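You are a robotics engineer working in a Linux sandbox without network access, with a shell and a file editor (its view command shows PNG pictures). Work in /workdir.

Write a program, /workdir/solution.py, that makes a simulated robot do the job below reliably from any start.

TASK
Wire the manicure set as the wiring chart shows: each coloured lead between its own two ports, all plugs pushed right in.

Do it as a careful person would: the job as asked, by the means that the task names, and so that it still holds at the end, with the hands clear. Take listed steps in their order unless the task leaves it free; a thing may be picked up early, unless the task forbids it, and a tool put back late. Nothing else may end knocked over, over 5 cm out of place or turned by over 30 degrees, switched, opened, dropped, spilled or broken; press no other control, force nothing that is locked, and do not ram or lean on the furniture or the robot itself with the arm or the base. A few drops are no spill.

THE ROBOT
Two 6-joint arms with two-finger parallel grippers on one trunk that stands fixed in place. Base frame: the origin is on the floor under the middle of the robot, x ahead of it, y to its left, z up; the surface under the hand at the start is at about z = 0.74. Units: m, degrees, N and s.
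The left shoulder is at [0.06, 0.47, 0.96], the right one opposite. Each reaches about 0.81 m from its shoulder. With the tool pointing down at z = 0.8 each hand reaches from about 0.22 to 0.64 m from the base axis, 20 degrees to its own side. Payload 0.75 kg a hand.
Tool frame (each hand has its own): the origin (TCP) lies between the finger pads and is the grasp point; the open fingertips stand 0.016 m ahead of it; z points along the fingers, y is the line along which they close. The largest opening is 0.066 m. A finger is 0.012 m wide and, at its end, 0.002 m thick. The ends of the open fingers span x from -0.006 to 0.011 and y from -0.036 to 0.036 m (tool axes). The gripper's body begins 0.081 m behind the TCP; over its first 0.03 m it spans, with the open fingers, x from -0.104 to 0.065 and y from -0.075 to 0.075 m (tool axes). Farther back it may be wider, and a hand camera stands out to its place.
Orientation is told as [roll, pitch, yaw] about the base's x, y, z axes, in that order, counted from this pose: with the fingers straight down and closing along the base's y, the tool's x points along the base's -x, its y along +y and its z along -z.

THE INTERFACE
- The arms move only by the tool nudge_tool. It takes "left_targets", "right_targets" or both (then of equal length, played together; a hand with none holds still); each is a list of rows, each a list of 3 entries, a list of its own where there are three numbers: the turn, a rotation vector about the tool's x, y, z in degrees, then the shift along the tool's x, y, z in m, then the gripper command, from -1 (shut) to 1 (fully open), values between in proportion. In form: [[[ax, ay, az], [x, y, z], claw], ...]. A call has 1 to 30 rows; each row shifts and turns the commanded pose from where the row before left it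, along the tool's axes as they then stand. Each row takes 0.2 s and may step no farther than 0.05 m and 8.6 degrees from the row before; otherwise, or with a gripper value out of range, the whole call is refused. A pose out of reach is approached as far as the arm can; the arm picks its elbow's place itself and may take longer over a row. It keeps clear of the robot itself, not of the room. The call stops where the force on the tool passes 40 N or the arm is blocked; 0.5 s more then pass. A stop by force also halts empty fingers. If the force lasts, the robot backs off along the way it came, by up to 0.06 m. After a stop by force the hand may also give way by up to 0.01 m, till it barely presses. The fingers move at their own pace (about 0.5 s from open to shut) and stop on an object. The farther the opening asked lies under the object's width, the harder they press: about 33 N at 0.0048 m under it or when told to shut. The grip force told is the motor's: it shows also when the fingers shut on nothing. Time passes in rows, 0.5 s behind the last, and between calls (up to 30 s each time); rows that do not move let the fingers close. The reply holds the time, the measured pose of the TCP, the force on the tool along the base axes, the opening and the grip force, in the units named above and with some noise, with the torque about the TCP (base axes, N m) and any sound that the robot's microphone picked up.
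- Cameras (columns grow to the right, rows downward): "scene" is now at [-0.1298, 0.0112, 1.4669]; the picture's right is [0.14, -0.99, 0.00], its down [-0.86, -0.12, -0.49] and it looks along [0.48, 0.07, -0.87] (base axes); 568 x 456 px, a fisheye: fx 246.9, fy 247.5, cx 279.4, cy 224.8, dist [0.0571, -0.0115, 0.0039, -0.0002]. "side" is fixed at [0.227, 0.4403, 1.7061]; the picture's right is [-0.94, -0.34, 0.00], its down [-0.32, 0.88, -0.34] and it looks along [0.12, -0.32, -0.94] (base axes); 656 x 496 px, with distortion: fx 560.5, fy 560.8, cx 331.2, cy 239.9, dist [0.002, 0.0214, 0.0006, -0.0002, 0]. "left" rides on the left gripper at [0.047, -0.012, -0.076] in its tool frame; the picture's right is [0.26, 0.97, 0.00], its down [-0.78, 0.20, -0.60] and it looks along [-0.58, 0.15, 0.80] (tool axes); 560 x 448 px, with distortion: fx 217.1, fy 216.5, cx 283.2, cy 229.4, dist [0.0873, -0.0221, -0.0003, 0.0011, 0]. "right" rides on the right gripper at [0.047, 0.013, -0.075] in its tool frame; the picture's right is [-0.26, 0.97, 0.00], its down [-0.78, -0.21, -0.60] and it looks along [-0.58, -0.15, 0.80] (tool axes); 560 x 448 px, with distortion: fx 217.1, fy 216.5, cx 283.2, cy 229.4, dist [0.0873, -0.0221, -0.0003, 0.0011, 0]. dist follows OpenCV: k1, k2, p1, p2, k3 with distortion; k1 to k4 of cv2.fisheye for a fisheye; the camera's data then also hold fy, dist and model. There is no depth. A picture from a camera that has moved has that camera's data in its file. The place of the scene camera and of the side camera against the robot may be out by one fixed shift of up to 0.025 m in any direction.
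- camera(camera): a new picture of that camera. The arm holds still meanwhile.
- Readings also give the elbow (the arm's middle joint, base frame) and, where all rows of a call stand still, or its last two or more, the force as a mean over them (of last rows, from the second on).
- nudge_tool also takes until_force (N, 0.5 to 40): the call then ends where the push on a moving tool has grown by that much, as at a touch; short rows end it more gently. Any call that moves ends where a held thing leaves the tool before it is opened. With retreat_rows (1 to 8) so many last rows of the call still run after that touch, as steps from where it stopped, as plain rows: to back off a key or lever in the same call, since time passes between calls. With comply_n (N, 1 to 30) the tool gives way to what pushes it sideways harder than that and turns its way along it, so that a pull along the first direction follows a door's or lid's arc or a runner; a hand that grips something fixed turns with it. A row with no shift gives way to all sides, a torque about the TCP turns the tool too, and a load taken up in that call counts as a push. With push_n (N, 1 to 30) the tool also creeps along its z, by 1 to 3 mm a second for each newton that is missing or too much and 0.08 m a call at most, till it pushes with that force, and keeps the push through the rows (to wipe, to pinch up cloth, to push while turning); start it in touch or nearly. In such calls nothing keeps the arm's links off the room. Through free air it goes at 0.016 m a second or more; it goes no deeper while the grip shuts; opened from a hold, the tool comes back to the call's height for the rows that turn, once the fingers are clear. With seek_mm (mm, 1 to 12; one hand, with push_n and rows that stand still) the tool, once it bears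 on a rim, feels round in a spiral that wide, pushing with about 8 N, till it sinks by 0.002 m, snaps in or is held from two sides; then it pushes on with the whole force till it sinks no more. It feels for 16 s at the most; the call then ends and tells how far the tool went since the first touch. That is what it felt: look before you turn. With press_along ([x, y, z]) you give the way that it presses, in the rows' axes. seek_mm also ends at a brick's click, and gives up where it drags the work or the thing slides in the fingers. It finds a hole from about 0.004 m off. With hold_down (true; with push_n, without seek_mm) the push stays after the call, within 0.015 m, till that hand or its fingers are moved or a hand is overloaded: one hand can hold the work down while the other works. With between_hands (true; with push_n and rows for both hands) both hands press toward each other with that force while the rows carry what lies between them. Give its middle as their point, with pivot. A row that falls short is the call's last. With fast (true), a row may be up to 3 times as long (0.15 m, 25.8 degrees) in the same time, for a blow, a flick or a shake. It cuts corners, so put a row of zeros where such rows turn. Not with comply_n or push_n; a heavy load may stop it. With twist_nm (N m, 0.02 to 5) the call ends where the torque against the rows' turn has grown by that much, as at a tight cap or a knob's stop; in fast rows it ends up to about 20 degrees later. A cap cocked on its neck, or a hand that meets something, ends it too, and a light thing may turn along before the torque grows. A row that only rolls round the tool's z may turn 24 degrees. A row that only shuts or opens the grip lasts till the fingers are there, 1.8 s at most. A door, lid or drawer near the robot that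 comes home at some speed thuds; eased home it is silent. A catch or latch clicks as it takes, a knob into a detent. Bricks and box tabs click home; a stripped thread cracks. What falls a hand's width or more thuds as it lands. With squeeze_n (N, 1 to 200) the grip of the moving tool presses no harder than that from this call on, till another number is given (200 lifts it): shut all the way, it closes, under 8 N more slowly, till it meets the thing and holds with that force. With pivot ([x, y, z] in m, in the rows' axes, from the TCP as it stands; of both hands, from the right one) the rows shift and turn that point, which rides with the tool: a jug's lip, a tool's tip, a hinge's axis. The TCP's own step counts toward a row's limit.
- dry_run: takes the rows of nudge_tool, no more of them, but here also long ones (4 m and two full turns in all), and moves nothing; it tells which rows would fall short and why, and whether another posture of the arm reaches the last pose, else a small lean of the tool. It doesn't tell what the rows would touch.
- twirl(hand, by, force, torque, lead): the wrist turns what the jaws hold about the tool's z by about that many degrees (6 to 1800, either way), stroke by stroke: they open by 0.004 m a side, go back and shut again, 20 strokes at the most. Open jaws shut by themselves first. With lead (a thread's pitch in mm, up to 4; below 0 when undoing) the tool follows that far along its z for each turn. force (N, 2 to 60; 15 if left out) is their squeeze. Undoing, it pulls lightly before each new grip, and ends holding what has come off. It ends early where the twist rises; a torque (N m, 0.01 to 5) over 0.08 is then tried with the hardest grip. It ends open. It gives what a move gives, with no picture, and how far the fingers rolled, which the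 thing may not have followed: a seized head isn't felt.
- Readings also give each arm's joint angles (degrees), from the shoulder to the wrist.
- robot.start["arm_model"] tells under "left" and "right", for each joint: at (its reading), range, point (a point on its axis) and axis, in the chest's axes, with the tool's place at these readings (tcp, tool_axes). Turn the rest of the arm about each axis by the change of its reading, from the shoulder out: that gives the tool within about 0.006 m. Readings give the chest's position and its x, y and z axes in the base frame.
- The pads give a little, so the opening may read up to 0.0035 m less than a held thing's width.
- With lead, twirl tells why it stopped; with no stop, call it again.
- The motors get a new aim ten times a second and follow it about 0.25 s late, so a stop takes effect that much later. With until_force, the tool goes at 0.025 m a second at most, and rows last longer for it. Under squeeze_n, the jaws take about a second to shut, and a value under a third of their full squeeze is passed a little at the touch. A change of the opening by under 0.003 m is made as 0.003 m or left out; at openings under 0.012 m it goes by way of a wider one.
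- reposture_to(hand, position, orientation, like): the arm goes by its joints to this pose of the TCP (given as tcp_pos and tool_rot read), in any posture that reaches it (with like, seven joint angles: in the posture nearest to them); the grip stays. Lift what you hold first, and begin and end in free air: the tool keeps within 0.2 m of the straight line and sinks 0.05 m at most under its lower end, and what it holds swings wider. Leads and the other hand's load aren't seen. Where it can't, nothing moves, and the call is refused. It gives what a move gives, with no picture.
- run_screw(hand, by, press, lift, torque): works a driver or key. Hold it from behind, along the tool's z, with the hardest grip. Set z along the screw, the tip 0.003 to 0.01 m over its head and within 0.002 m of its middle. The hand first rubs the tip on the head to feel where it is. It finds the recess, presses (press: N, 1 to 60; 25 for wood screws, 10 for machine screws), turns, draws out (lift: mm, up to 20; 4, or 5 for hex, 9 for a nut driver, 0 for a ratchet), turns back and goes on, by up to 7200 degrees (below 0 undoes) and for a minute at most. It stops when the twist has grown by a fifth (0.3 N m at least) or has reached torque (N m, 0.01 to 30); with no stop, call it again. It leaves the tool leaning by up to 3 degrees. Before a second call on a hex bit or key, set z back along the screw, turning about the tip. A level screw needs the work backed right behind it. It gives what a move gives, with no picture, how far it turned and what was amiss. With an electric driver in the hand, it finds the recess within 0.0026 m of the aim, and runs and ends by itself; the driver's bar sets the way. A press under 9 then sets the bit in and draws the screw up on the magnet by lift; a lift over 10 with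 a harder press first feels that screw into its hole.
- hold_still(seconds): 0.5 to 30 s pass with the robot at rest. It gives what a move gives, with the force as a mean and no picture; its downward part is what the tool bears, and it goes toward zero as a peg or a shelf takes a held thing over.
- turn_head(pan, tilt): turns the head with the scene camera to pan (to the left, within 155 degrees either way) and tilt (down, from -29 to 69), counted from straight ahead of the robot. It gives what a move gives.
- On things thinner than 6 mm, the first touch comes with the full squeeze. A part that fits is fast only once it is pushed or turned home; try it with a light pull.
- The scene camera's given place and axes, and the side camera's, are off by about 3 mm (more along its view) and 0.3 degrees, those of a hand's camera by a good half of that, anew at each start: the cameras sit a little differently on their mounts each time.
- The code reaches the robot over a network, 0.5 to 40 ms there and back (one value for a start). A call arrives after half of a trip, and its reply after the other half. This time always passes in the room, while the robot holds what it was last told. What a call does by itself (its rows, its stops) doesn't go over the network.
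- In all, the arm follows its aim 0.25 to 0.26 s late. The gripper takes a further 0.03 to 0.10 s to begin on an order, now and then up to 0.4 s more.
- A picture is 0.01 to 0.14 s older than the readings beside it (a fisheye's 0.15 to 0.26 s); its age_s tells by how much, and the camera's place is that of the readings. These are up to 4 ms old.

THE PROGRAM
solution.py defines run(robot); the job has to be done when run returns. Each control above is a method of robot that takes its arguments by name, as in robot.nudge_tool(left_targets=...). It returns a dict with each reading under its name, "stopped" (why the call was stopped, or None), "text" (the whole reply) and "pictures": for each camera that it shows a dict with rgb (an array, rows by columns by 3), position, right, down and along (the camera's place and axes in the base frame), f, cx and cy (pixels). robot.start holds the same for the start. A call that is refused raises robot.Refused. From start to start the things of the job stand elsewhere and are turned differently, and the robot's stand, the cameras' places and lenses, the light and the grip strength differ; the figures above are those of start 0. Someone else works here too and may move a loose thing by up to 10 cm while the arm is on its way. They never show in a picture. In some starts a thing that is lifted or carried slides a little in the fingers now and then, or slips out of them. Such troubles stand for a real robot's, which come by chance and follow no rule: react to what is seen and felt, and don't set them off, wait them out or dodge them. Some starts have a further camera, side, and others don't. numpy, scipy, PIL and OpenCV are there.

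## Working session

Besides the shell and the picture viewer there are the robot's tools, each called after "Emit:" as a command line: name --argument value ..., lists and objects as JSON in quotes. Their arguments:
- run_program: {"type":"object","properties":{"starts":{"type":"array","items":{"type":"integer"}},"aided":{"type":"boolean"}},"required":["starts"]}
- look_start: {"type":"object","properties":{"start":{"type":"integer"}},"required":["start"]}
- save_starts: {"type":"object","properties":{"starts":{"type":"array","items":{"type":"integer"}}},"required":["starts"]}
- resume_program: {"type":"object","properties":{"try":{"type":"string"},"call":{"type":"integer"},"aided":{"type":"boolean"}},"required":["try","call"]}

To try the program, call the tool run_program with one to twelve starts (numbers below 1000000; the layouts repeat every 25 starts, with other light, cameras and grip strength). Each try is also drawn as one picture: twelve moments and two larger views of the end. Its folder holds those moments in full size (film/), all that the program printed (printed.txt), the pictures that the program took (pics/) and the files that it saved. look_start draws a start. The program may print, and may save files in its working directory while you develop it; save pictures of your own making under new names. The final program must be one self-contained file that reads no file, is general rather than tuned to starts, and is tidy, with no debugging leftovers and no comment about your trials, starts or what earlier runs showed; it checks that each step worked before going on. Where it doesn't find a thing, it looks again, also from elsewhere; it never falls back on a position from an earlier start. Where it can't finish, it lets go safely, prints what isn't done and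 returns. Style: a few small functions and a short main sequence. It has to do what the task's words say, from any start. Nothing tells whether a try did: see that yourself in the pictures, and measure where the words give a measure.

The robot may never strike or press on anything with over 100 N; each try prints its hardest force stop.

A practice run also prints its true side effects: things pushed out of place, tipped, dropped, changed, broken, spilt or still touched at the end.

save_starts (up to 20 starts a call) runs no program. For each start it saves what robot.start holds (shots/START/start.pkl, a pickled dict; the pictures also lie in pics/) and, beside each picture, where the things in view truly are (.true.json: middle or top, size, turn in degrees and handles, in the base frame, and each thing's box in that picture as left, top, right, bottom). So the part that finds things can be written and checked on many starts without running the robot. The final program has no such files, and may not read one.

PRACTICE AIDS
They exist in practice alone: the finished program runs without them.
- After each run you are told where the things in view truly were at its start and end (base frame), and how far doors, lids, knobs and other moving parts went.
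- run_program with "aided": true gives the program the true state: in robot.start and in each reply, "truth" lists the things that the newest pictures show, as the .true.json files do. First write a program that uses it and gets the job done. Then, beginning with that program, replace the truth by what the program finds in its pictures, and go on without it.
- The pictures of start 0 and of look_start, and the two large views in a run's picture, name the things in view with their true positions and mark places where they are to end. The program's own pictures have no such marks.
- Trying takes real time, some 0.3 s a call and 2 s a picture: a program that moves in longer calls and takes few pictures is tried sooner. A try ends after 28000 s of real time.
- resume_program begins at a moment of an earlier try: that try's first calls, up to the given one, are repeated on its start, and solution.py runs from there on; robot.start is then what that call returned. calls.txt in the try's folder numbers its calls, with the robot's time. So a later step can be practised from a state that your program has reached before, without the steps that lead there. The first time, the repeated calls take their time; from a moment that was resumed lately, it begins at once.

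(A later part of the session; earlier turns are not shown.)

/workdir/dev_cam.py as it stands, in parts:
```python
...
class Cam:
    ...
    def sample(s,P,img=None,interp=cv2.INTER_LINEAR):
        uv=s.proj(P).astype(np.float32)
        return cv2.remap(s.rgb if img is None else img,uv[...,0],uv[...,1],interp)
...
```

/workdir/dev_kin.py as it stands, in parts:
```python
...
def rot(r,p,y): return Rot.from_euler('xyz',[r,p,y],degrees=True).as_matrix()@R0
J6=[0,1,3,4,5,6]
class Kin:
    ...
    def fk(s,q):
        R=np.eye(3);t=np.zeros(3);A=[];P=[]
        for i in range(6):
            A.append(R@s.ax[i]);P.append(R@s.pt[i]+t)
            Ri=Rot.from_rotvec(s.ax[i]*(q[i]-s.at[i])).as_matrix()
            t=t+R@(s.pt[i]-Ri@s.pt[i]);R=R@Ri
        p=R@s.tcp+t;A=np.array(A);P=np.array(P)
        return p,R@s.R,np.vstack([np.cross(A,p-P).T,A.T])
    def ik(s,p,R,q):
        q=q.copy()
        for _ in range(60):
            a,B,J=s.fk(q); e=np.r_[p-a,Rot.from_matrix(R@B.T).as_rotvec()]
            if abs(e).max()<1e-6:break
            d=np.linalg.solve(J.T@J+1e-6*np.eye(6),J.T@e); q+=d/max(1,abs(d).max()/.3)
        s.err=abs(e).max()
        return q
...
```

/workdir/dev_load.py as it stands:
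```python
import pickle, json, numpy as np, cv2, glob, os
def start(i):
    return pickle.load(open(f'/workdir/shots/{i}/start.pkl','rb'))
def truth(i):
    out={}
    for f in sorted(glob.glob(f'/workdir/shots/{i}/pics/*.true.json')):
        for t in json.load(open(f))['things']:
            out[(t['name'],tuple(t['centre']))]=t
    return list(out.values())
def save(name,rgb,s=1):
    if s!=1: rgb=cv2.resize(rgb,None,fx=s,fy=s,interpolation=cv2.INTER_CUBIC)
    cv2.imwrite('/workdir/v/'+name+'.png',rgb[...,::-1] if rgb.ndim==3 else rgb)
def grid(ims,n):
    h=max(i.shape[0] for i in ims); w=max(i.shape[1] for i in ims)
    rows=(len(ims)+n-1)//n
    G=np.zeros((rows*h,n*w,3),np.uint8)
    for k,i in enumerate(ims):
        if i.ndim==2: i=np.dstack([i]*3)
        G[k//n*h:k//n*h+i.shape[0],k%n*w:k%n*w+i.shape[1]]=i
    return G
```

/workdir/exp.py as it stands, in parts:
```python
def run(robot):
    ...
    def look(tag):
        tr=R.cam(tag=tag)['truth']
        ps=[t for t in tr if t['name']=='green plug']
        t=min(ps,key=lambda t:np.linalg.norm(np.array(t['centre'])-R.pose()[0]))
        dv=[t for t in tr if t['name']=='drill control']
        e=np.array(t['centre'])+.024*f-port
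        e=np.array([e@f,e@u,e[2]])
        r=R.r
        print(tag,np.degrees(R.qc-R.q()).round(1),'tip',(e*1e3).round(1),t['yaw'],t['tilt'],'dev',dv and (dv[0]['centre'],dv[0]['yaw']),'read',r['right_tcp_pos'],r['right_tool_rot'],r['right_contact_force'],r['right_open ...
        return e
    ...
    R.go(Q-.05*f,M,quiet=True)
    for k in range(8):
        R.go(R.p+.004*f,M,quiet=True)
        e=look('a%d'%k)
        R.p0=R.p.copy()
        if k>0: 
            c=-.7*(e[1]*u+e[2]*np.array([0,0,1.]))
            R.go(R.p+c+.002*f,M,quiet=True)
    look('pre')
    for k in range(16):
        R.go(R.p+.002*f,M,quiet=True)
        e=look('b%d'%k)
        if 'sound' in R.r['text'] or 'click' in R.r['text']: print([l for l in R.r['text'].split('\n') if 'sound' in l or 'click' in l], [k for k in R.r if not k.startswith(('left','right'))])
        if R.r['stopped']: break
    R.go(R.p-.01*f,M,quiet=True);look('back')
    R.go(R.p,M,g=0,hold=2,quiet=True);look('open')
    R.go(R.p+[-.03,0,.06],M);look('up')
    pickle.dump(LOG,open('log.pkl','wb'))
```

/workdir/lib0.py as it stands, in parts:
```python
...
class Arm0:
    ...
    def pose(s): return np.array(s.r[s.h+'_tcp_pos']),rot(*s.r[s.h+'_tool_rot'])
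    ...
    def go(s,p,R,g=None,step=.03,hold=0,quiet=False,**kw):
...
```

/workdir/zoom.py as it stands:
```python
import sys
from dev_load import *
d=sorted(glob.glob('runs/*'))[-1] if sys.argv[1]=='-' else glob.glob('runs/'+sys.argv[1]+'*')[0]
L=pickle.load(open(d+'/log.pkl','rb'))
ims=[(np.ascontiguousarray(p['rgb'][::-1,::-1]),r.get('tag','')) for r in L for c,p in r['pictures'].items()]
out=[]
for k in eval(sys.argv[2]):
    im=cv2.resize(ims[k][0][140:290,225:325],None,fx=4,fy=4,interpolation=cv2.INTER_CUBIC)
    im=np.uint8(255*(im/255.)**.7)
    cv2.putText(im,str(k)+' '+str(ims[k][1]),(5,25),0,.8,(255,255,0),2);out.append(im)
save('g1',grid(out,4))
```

View /workdir/v/g1.png

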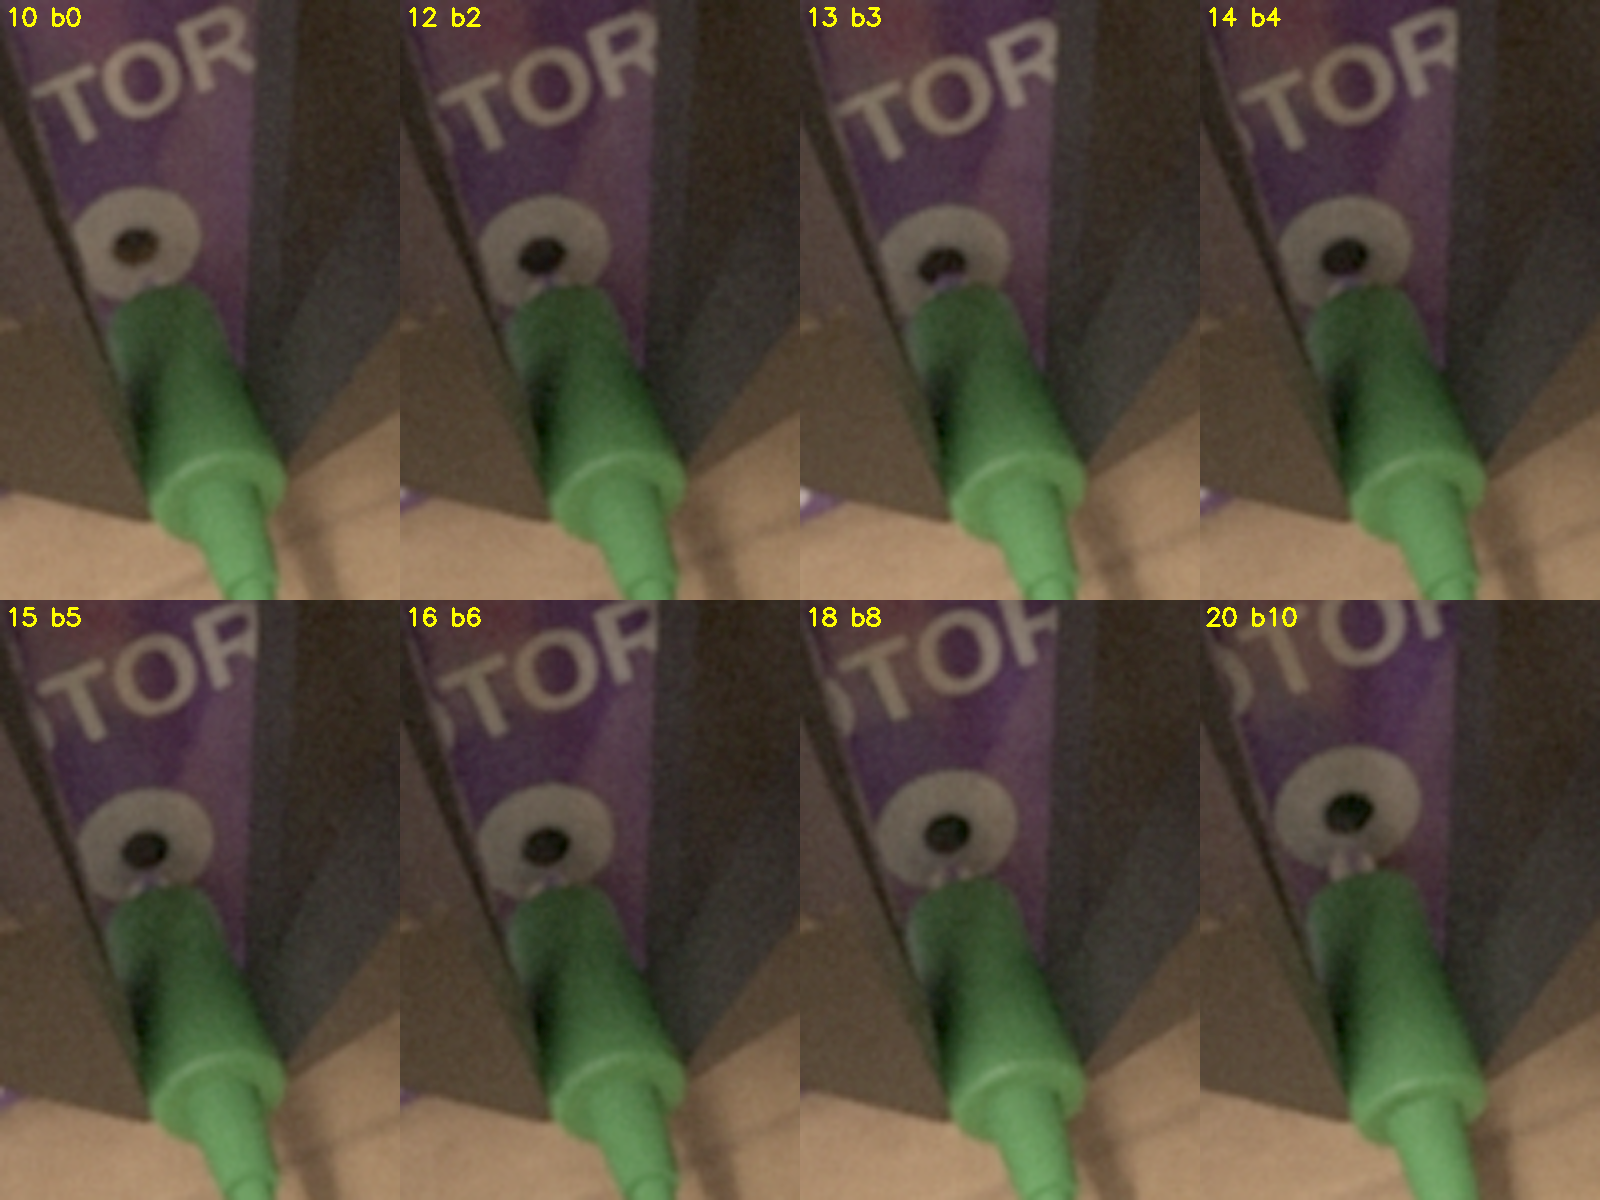

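```bash
cd /workdir; cat > t2.py <<'E'
from dev_load import *
from dev_kin import *
np.set_printoptions(precision=2,suppress=True,linewidth=150)
for run,st in(('009_start9',9),('006_start0',0),('006_start7',7),('006_start14',14),('007_start14',14)):
    L=pickle.load(open(f'runs/{run}/log.pkl','rb'))
    if isinstance(L,tuple):L=L[0]
    for h in('right','left'):
        K=Kin(start(st)['arm_model'][h]);D=[];T=[];G=[]
        for r in L:
            if r['hand']==h and 'qc' in r and not r['stopped']:
                q=np.radians(r[h+'_joint angles'])[J6];p=np.array(r[h+'_tcp_pos']);R=rot(*r[h+'_tool_rot'])
                q2=K.ik(p,R,q);J=K.fk(q)[2]
                d=np.degrees(r['qc']-q2)
                if abs(d).max()<2.5: D.append(d);T.append(-J.T@np.r_[r[h+'_contact_force'],r[h+'_wrist_torque']]);G.append(np.degrees(q-q2))
        if len(D)<8: continue
        D=np.array(D);T=np.array(T)
        F=[np.polyfit(T[:,i],D[:,i],1) for i in range(6)]
        print(run,h,len(D),'deg/Nm',np.array([f[0] for f in F]),'off',np.array([f[1] for f in F]),'res',np.array([np.std(D[:,i]-np.polyval(F[i],T[:,i])) for i in range(6)]),'Tsd',T.std(0))
        print('      q-ik',np.mean(G,0),np.std(G,0))
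E
python t2.py; python - <<'E'
s=open('/workdir/exp.py').read()
i=s.index("    look('pre')")
s=s[:i]+'''    look('pre')
    base=R.p.copy()
    def attempt(du,dz):
        o=base+du*u*1e-3+np.array([0,0,dz*1e-3])
        R.go(R.p-.008*f,M,quiet=True);R.go(o-.016*f,M,quiet=True);R.go(o+.002*f,M,step=.005,quiet=True)
        e=look('p%g,%g'%(du,dz));p0=R.pose()[0];F0=np.array(R.r['right_contact_force']);tr=[]
        for k in range(7):
            R.go(R.p+.002*f,M,quiet=True);d=(R.pose()[0]-p0)*1e3;F=-(np.array(R.r['right_contact_force'])-F0)@f
            tr.append('(%.1f %.1f %.1f F%.0f)'%(d@f,d@u,d[2],F))
            if F>6 or d@f>9: break
        print('   ',' '.join(tr[1:]));look('  e')
    for dz in(1,2,3,4,5,6): attempt(0,dz)
    for du in(-3,-2,-1,1,2,3): attempt(du,3)
    R.go(R.p-.02*f,M,quiet=True);look('back')
    pickle.dump(LOG,open('log.pkl','wb'))
'''
s=s.replace("print(tag,np.degrees(R.qc-R.q()).round(1),'tip'","if tag[0]!='a':print(tag,'tip'").replace(",'dev',dv and (dv[0]['centre'],dv[0]['yaw'])","").replace(",r['right_tool_rot'],r['right_contact_force'],r['right_opening']","")
open('/workdir/exp.py','w').write(s)
E
cat dev_kin.py lib0.py exp.py > solution.py
```

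```text
009_start9 right 40 deg/Nm [0.32 0.1  0.1  0.83 0.12 0.46] off [-0.05  0.28  0.1  -0.47 -0.16 -0.08] res [0.11 0.76 0.24 0.22 0.3  0.29] Tsd [1.31 2.02 4.84 0.18 2.62 0.05]
      q-ik [ 0.01 -0.01  0.01 -0.02  0.    0.02] [0.03 0.04 0.06 0.06 0.06 0.07]
006_start0 right 23 deg/Nm [ 0.12  0.21  0.09  0.15 -0.02 -1.63] off [ 0.05  0.32 -0.11 -0.47  0.13  0.36] res [0.17 0.93 0.21 0.45 0.26 0.44] Tsd [0.57 1.22 3.78 0.14 2.3  0.05]
      q-ik [-0.01 -0.01 -0.01 -0.01  0.02  0.02] [0.03 0.03 0.04 0.05 0.05 0.06]
006_start0 left 22 deg/Nm [ 0.16  0.44  0.1   0.74  0.03 -3.87] off [-0.05 -0.13  0.11 -0.62 -0.14  0.47] res [0.18 0.72 0.19 0.62 0.28 0.56] Tsd [0.81 0.94 3.21 0.29 1.66 0.06]
      q-ik [ 0.    0.02 -0.02 -0.    0.02  0.03] [0.05 0.04 0.05 0.08 0.07 0.1 ]
006_start7 right 14 deg/Nm [ 0.05  0.26  0.05  0.59  0.03 -4.04] off [ 0.11  0.12 -0.18 -0.8   0.13  0.39] res [0.15 0.97 0.32 0.36 0.33 0.3 ] Tsd [0.56 1.69 4.   0.09 2.58 0.03]
      q-ik [ 0.01 -0.01  0.03 -0.02 -0.01 -0.02] [0.02 0.05 0.05 0.05 0.06 0.05]
006_start7 left 13 deg/Nm [ 0.14  0.47  0.11  0.71 -0.04  0.63] off [-0.05 -0.26  0.   -0.29 -0.01 -0.05] res [0.23 0.84 0.21 0.26 0.32 0.43] Tsd [1.06 0.97 3.65 0.4  2.09 0.08]
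      q-ik [ 0.01  0.01 -0.02 -0.    0.01 -0.02] [0.04 0.03 0.05 0.05 0.05 0.07]
006_start14 right 23 deg/Nm [ 0.12 -0.06  0.11  0.01 -0.05 -0.39] off [ 0.02  0.01 -0.26 -0.75  0.12  0.47] res [0.18 1.13 0.32 0.35 0.31 0.34] Tsd [0.67 1.59 4.91 0.15 3.04 0.05]
      q-ik [-0.01 -0.01  0.02 -0.01 -0.01 -0.02] [0.04 0.04 0.06 0.05 0.05 0.06]
006_start14 left 13 deg/Nm [ 0.15  0.17  0.13  1.5  -0.03  0.37] off [ 0.05 -0.26 -0.15 -1.05 -0.05  0.49] res [0.19 0.89 0.16 0.43 0.28 0.55] Tsd [1.05 0.87 3.77 0.4  2.03 0.1 ]
      q-ik [-0.02 -0.    0.    0.04  0.02 -0.04] [0.03 0.04 0.04 0.09 0.04 0.09]
007_start14 left 26 deg/Nm [ 0.13 -0.17  0.1   0.18 -0.07 -1.16] off [-0.14 -0.18 -0.36  0.5  -0.08 -0.42] res [0.18 0.93 0.27 0.39 0.33 0.37] Tsd [0.6  0.98 4.21 0.17 2.55 0.06]
      q-ik [ 0.   -0.01  0.01  0.02 -0.01 -0.  ] [0.03 0.04 0.05 0.06 0.05 0.07]
```

Emit:
run_program --starts '[9]' --aided true

```text
start 9: the program ran to its end; ended at 101 s after 160 calls; force stops 0; side effects: ms green lead b is still touched; picture: runs/010_start9/film.png
truly, at the start (base frame, m): yellow lead middle [0.263, 0.284, 0.733]; yellow plug middle [0.385, 0.457, 0.747], turned -87.0 degrees; yellow plug middle [0.4, 0.122, 0.747], turned -88.0 degrees; blue lead middle [0.324, 0.305, 0.743]; blue plug middle [0.436, 0.325, 0.747], turned -118.0 degrees; blue plug middle [0.371, 0.201, 0.747], turned -118.0 degrees; green lead middle [0.363, -0.04, 0.743]; green plug middle [0.441, 0.042, 0.747], turned -72.0 degrees; green plug middle [0.474, -0.062, 0.747], turned -72.0 degrees; red lead middle [0.308, -0.273, 0.743]; red plug middle [0.367, -0.176, 0.747], turned -60.0 degrees; red plug middle [0.421, -0.272, 0.747], turned -60.0 degrees; drill control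 middle [0.605, -0.135, 0.79], turned -90.0 degrees; power hub middle [0.586, 0.073, 0.783], turned -89.0 degrees; dust extractor middle [0.605, 0.275, 0.784], turned -90.0 degrees; handpiece dock middle [0.598, -0.27, 0.848], turned -87.0 degrees
truly, at the end (base frame, m): yellow lead middle [0.263, 0.284, 0.733]; yellow plug middle [0.385, 0.457, 0.747], turned -87.0 degrees; yellow plug middle [0.4, 0.122, 0.747], turned -88.0 degrees; blue lead middle [0.324, 0.305, 0.743]; blue plug middle [0.436, 0.325, 0.747], turned -118.0 degrees; blue plug middle [0.371, 0.201, 0.747], turned -118.0 degrees; green lead middle [0.38, -0.098, 0.744]; green plug middle [0.44, 0.037, 0.747], turned -44.0 degrees; green plug middle [0.487, -0.181, 0.764], turned -92.0 degrees; red lead middle [0.307, -0.273, 0.743]; red plug middle [0.367, -0.179, 0.747], turned -63.0 degrees; red plug middle [0.421, -0.272, 0.747], turned -60.0 degrees; drill control middle [0.605, -0.135, 0.79], turned -90.0 degrees; handpiece dock middle [0.598, -0.27, 0.848], turned -87.0 degrees; power hub middle [0.586, 0.073, 0.783], turned -89.0 degrees; dust extractor middle [0.605, 0.275, 0.784], turned -90.0 degrees
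 -0.1733, 0.7912] None
    (3.7 0.5 -0.7 F0) (5.5 0.7 -0.5 F0) (5.6 0.2 -0.4 F4) (6.0 -0.2 -1.0 F7)
  e tip [ 1. -1.  2.] -90.0 90 read [0.5019, -0.1731, 0.7902] None
p0,3 tip [-6. -0.  3.] -90.0 91 read [0.4951, -0.1739, 0.7913] None
    (3.7 0.4 -0.2 F0) (6.1 0.2 -0.9 F1) (6.7 -0.2 -0.8 F3) (7.1 -0.4 -1.0 F6) (9.0 -0.3 -0.8 F6)
  e tip [ 2. -1.  2.] -90.0 94 read [0.5041, -0.1736, 0.7905] None
p0,4 tip [-8.  1.  3.] -91.0 100 read [0.4931, -0.1747, 0.7903] None
    (5.4 0.1 2.3 F2) (7.4 -0.9 1.7 F2) (8.7 -0.9 1.4 F4) (9.0 -1.3 0.4 F4)
  e tip [ 1. -0.  3.] -91.0 100 read [0.5021, -0.1734, 0.7907] None
p0,5 tip [-8. -0.  6.] -91.0 100 read [0.4931, -0.1738, 0.7931] None
    (4.4 -0.4 -0.1 F0) (6.6 -0.1 0.3 F0) (8.7 0.0 -0.6 F1) (8.8 -0.5 -1.1 F3) (8.9 -0.7 -1.6 F4) (10.2 -1.1 -3.6 F5)
  e tip [ 2. -1.  2.] -91.0 99 read [0.5033, -0.1727, 0.7895] None
p0,6 tip [-7. -0.  7.] -91.0 100 read [0.4941, -0.1737, 0.7947] None
    (3.7 0.5 -0.3 F-0) (5.3 0.4 -0.5 F-0) (7.1 0.5 -0.6 F-1) (8.0 0.4 -0.6 F1) (8.2 0.0 -1.0 F5) (8.8 -0.6 -2.6 F6)
  e tip [ 1. -0.  5.] -92.0 103 read [0.5029, -0.1731, 0.7921] None
p-3,3 tip [-8. -3.  3.] -92.0 104 read [0.4935, -0.1708, 0.7902] None
    (3.8 0.3 0.5 F0) (5.4 0.9 0.8 F1) (7.2 1.1 -0.1 F0) (9.0 -0.4 0.0 F2) (9.0 -0.5 -0.1 F2) (9.4 -1.3 -1.0 F7)
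  e tip [ 1. -4.  2.] -92.0 103 read [0.5029, -0.1695, 0.7892] None
p-2,3 tip [-9. -1.  4.] -92.0 104 read [0.4928, -0.1723, 0.7904] None
    (4.7 -0.2 0.7 F0) (6.3 -0.9 1.0 F0) (8.3 -1.0 -0.1 F-0) (9.8 -0.8 -0.4 F2)
  e tip [ 1. -2.  3.] -92.0 104 read [0.5026, -0.1715, 0.79] None
p-1,3 tip [-9. -1.  4.] -92.0 104 read [0.4922, -0.1728, 0.7912] None
    (4.3 0.3 -0.4 F-0) (6.2 0.6 -0.2 F-0) (8.1 -0.4 -1.1 F-1) (10.2 -0.1 -0.9 F1)
  e tip [ 1. -1.  3.] -92.0 104 read [0.5024, -0.1727, 0.7903] None
p1,3 tip [-9.  1.  4.] -92.0 104 read [0.4926, -0.1742, 0.7907] None
    (4.0 0.6 0.2 F1) (5.9 0.6 0.5 F1) (7.5 0.0 -0.3 F1) (9.8 0.3 -0.8 F1)
  e tip [1. 1. 3.] -92.0 104 read [0.5024, -0.1745, 0.7899] None
p2,3 tip [-9.  2.  3.] -92.0 104 read [0.4924, -0.1754, 0.7898] None
    (4.1 0.3 -0.1 F0) (5.7 -0.6 0.4 F0) (7.5 -0.6 0.4 F1) (9.3 0.5 0.7 F1)
  e tip [0. 2. 4.] -92.0 104 read [0.5017, -0.1759, 0.7905] None
p3,3 tip [-9.  4.  2.] -92.0 104 read [0.492, -0.1771, 0.7888] None
    (4.3 -0.8 1.4 F1) (6.8 -0.2 2.3 F1) (8.3 -0.1 1.5 F1) (10.4 -1.5 1.6 F1)
  e tip [1. 2. 3.] -92.0 104 read [0.5024, -0.1756, 0.7904] None
back tip [-19.   6. -12.] -92.0 102 read [0.4831, -0.1794, 0.775] None
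```

```bash
cd /workdir; sed -n 4,20p runs/010_start9/printed.txt | cut -c1-260
```

```text
pre tip [-7. -0.  0.] -90.0 89 read [0.4934, -0.1743, 0.789] None
p0,1 tip [-6.  1.  2.] -90.0 89 read [0.4953, -0.1747, 0.7903] None
    (3.8 -0.7 -0.4 F0) (5.9 -0.8 -0.8 F1) (6.1 -1.2 -1.8 F5) (6.1 -1.7 -2.5 F6)
  e tip [ 0. -1. -1.] -90.0 89 read [0.5014, -0.173, 0.7878] None
p0,2 tip [-5. -1.  2.] -90.0 89 read [0.4959, -0.1733, 0.7912] None
    (3.7 0.5 -0.7 F0) (5.5 0.7 -0.5 F0) (5.6 0.2 -0.4 F4) (6.0 -0.2 -1.0 F7)
  e tip [ 1. -1.  2.] -90.0 90 read [0.5019, -0.1731, 0.7902] None
p0,3 tip [-6. -0.  3.] -90.0 91 read [0.4951, -0.1739, 0.7913] None
    (3.7 0.4 -0.2 F0) (6.1 0.2 -0.9 F1) (6.7 -0.2 -0.8 F3) (7.1 -0.4 -1.0 F6) (9.0 -0.3 -0.8 F6)
  e tip [ 2. -1.  2.] -90.0 94 read [0.5041, -0.1736, 0.7905] None
p0,4 tip [-8.  1.  3.] -91.0 100 read [0.4931, -0.1747, 0.7903] None
    (5.4 0.1 2.3 F2) (7.4 -0.9 1.7 F2) (8.7 -0.9 1.4 F4) (9.0 -1.3 0.4 F4)
  e tip [ 1. -0.  3.] -91.0 100 read [0.5021, -0.1734, 0.7907] None
p0,5 tip [-8. -0.  6.] -91.0 100 read [0.4931, -0.1738, 0.7931] None
    (4.4 -0.4 -0.1 F0) (6.6 -0.1 0.3 F0) (8.7 0.0 -0.6 F1) (8.8 -0.5 -1.1 F3) (8.9 -0.7 -1.6 F4) (10.2 -1.1 -3.6 F5)
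  e tip [ 2. -1.  2.] -91.0 99 read [0.5033, -0.1727, 0.7895] None
p0,6 tip [-7. -0.  7.] -91.0 100 read [0.4941, -0.1737, 0.7947] None
```

```bash
cd /workdir; python zoom.py - "[11,13,15,16,17,19,21,25,27,29,31,33]"
```

```text
(no output)
```

View /workdir/v/g1.png

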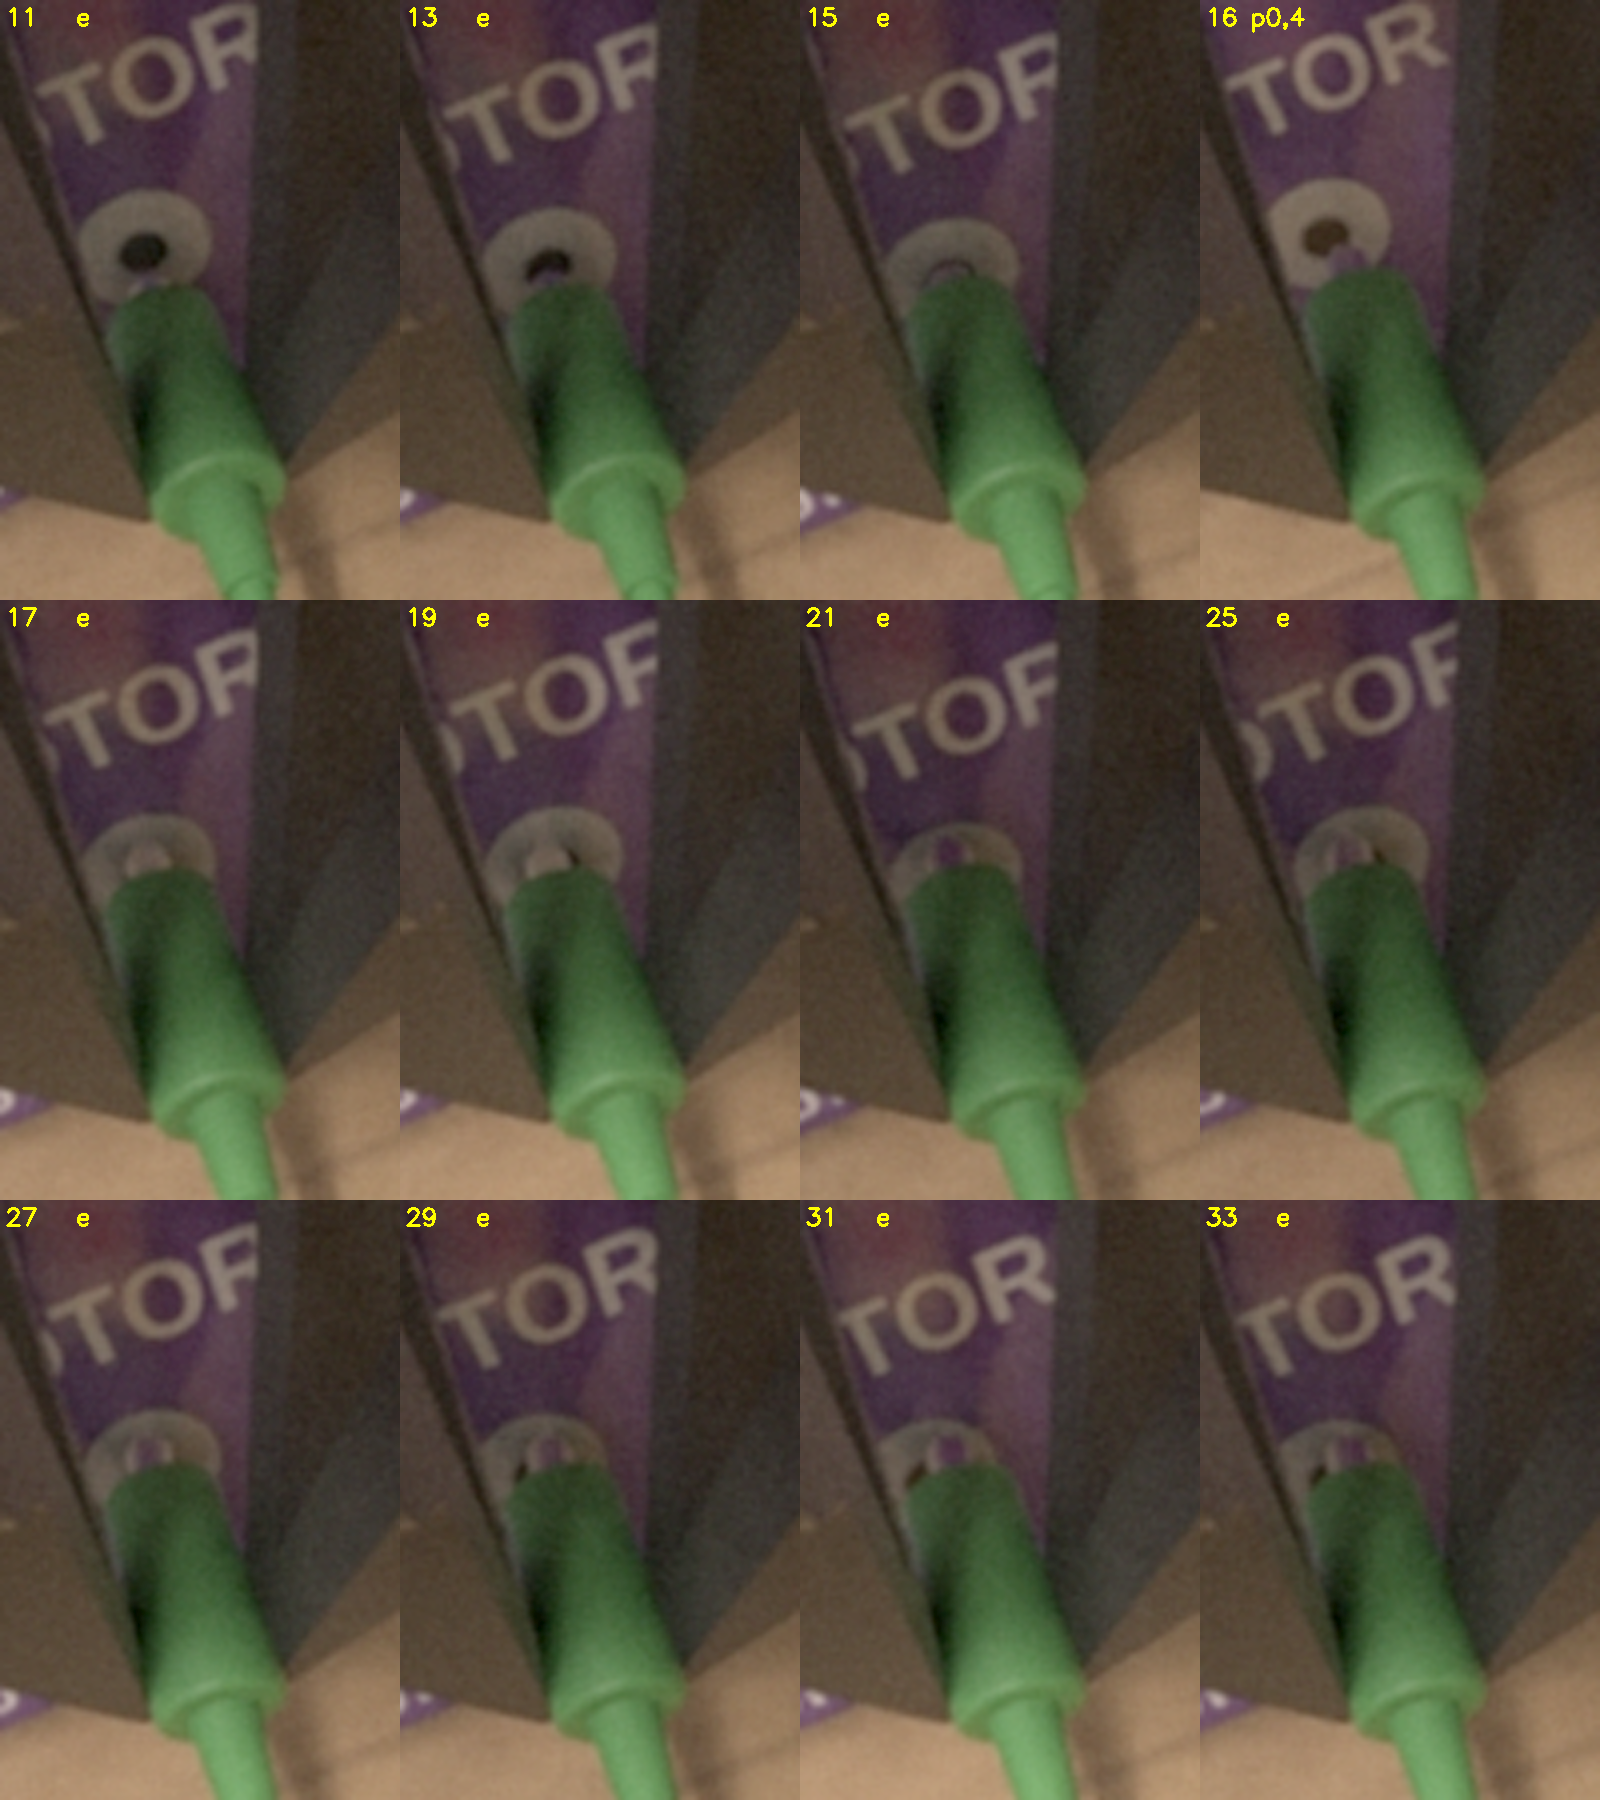

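```bash
cd /workdir; cat > t3.py <<'E'
from dev_load import *
from dev_cam import *
ims=[]
for i in range(25):
    s=start(i);C=Cam(s['pictures']['scene'])
    Y,X=np.meshgrid(np.arange(.72,-.42,-.003),np.arange(.72,.18,-.003))
    ims.append(C.sample(np.dstack([X,Y,0*X+.747])))
save('g1',grid(ims,4))
E
python t3.py
```

```text
(no output)
```

View /workdir/v/g1.png

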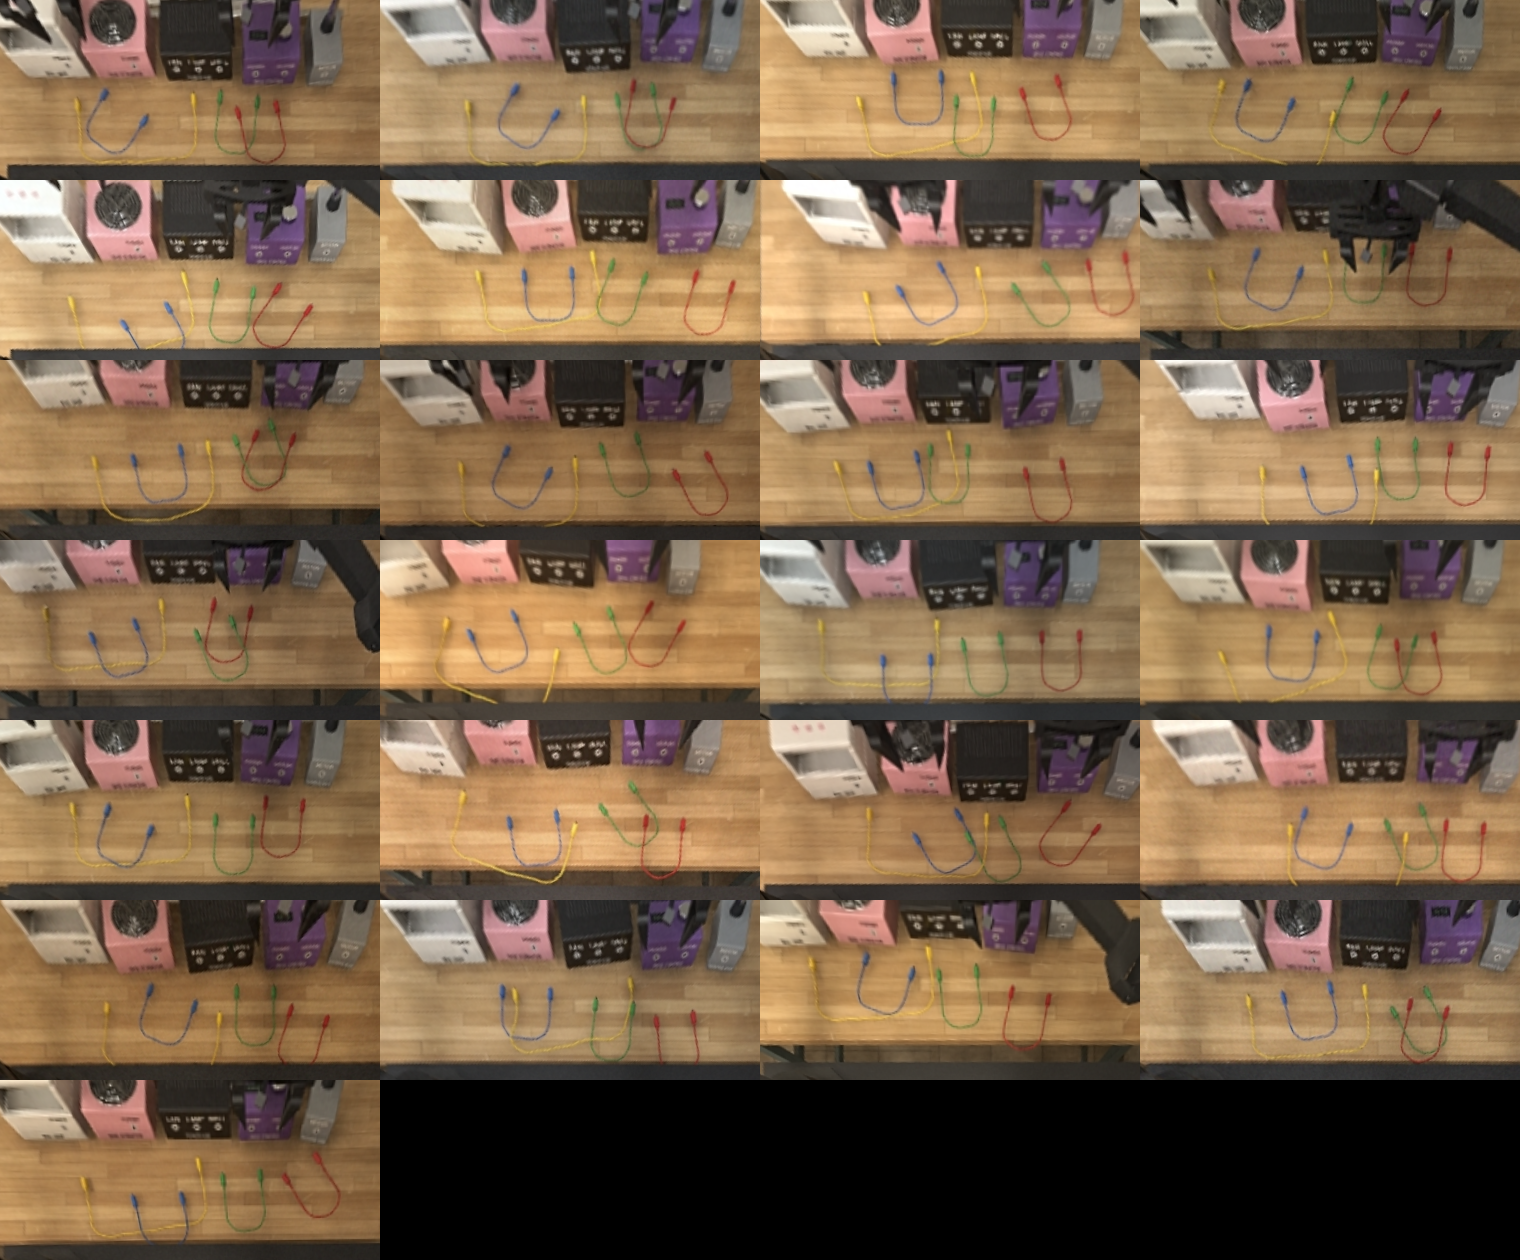

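```bash
cd /workdir; cat > t4.py <<'E'
from dev_load import *
from dev_cam import *
np.set_printoptions(precision=2,suppress=True,linewidth=150)
P={}
for cam in('scene','left','right'):
  H=np.zeros((500,500,3),np.float32);W=[]
  for i in range(25):
    s=start(i);C=Cam(s['pictures'][cam])
    Y,X=np.meshgrid(np.arange(.62,-.32,-.001),np.arange(.56,.3,-.001))
    G=np.dstack([X,Y,0*X+.747]);im=C.sample(G,cv2.GaussianBlur(C.rgb,(0,0),.7)).astype(np.float32)
    ok=im.max(2)>50
    px=im[ok];w=np.median(px,0);W.append(w)
    l=np.log((px+2)/w);a=l[:,0]-l[:,1];b=l[:,2]-l[:,1]
    x=np.clip((a+1.5)*160,0,499).astype(int);y=np.clip((b+1.3)*160,0,499).astype(int)
    cnt=np.zeros((500,500));np.add.at(cnt,(y,x),1)
    col=np.zeros((500,500,3));np.add.at(col,(y,x),px/px.max(1,keepdims=True))
    H=np.maximum(H,col/np.maximum(cnt,1)[...,None]*np.clip(np.log1p(cnt)/2.5,0,1)[...,None])
  W=np.array(W);print(cam,W.min(0),W.max(0),np.log(W[:,0]/W[:,1]),np.log(W[:,2]/W[:,1]))
  H=np.uint8(H*255)
  for v in np.arange(-1,1.6,.5):
    H[int((v+1.3)*160),::4]=120;H[::4,int((v+1.5)*160)]=120
  P[cam]=H
save('g1',grid(list(P.values()),3))
E
python t4.py
```

```text
scene [139. 105.  65.] [205. 163. 113.] [0.26 0.19 0.24 0.22 0.21 0.25 0.23 0.22 0.25 0.28 0.23 0.22 0.24 0.29 0.17 0.23 0.24 0.28 0.3  0.26 0.31 0.2  0.26 0.22 0.29] [-0.36 -0.31 -0.4  -0.4  -0.33 -0.41 -0.37 -0.39 -0.44 -0.43 -0.4  -0.32 -0.38 -0.48 -0.33 -0.42 -0.42 -0.4  -0.4  -0.39 -0.49 -0.33 -0.48 -0.34
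 -0.45]
left [144. 111.  71.] [216. 175. 120.] [0.29 0.18 0.3  0.24 0.27 0.21 0.24 0.24 0.19 0.22 0.27 0.19 0.27 0.28 0.21 0.27 0.27 0.22 0.27 0.3  0.26 0.21 0.24 0.25 0.23] [-0.38 -0.29 -0.4  -0.39 -0.4  -0.38 -0.37 -0.38 -0.35 -0.35 -0.41 -0.27 -0.4  -0.48 -0.32 -0.44 -0.43 -0.37 -0.38 -0.41 -0.45 -0.31 -0.4  -0.34
 -0.41]
right [124. 105.  73.] [215. 170. 110.] [0.29 0.24 0.22 0.18 0.26 0.26 0.31 0.21 0.28 0.28 0.24 0.25 0.25 0.23 0.17 0.26 0.28 0.26 0.26 0.31 0.28 0.2  0.19 0.25 0.27] [-0.31 -0.35 -0.38 -0.36 -0.33 -0.38 -0.39 -0.39 -0.45 -0.4  -0.37 -0.34 -0.37 -0.44 -0.32 -0.45 -0.46 -0.37 -0.37 -0.43 -0.42 -0.33 -0.36 -0.34
 -0.43]
```

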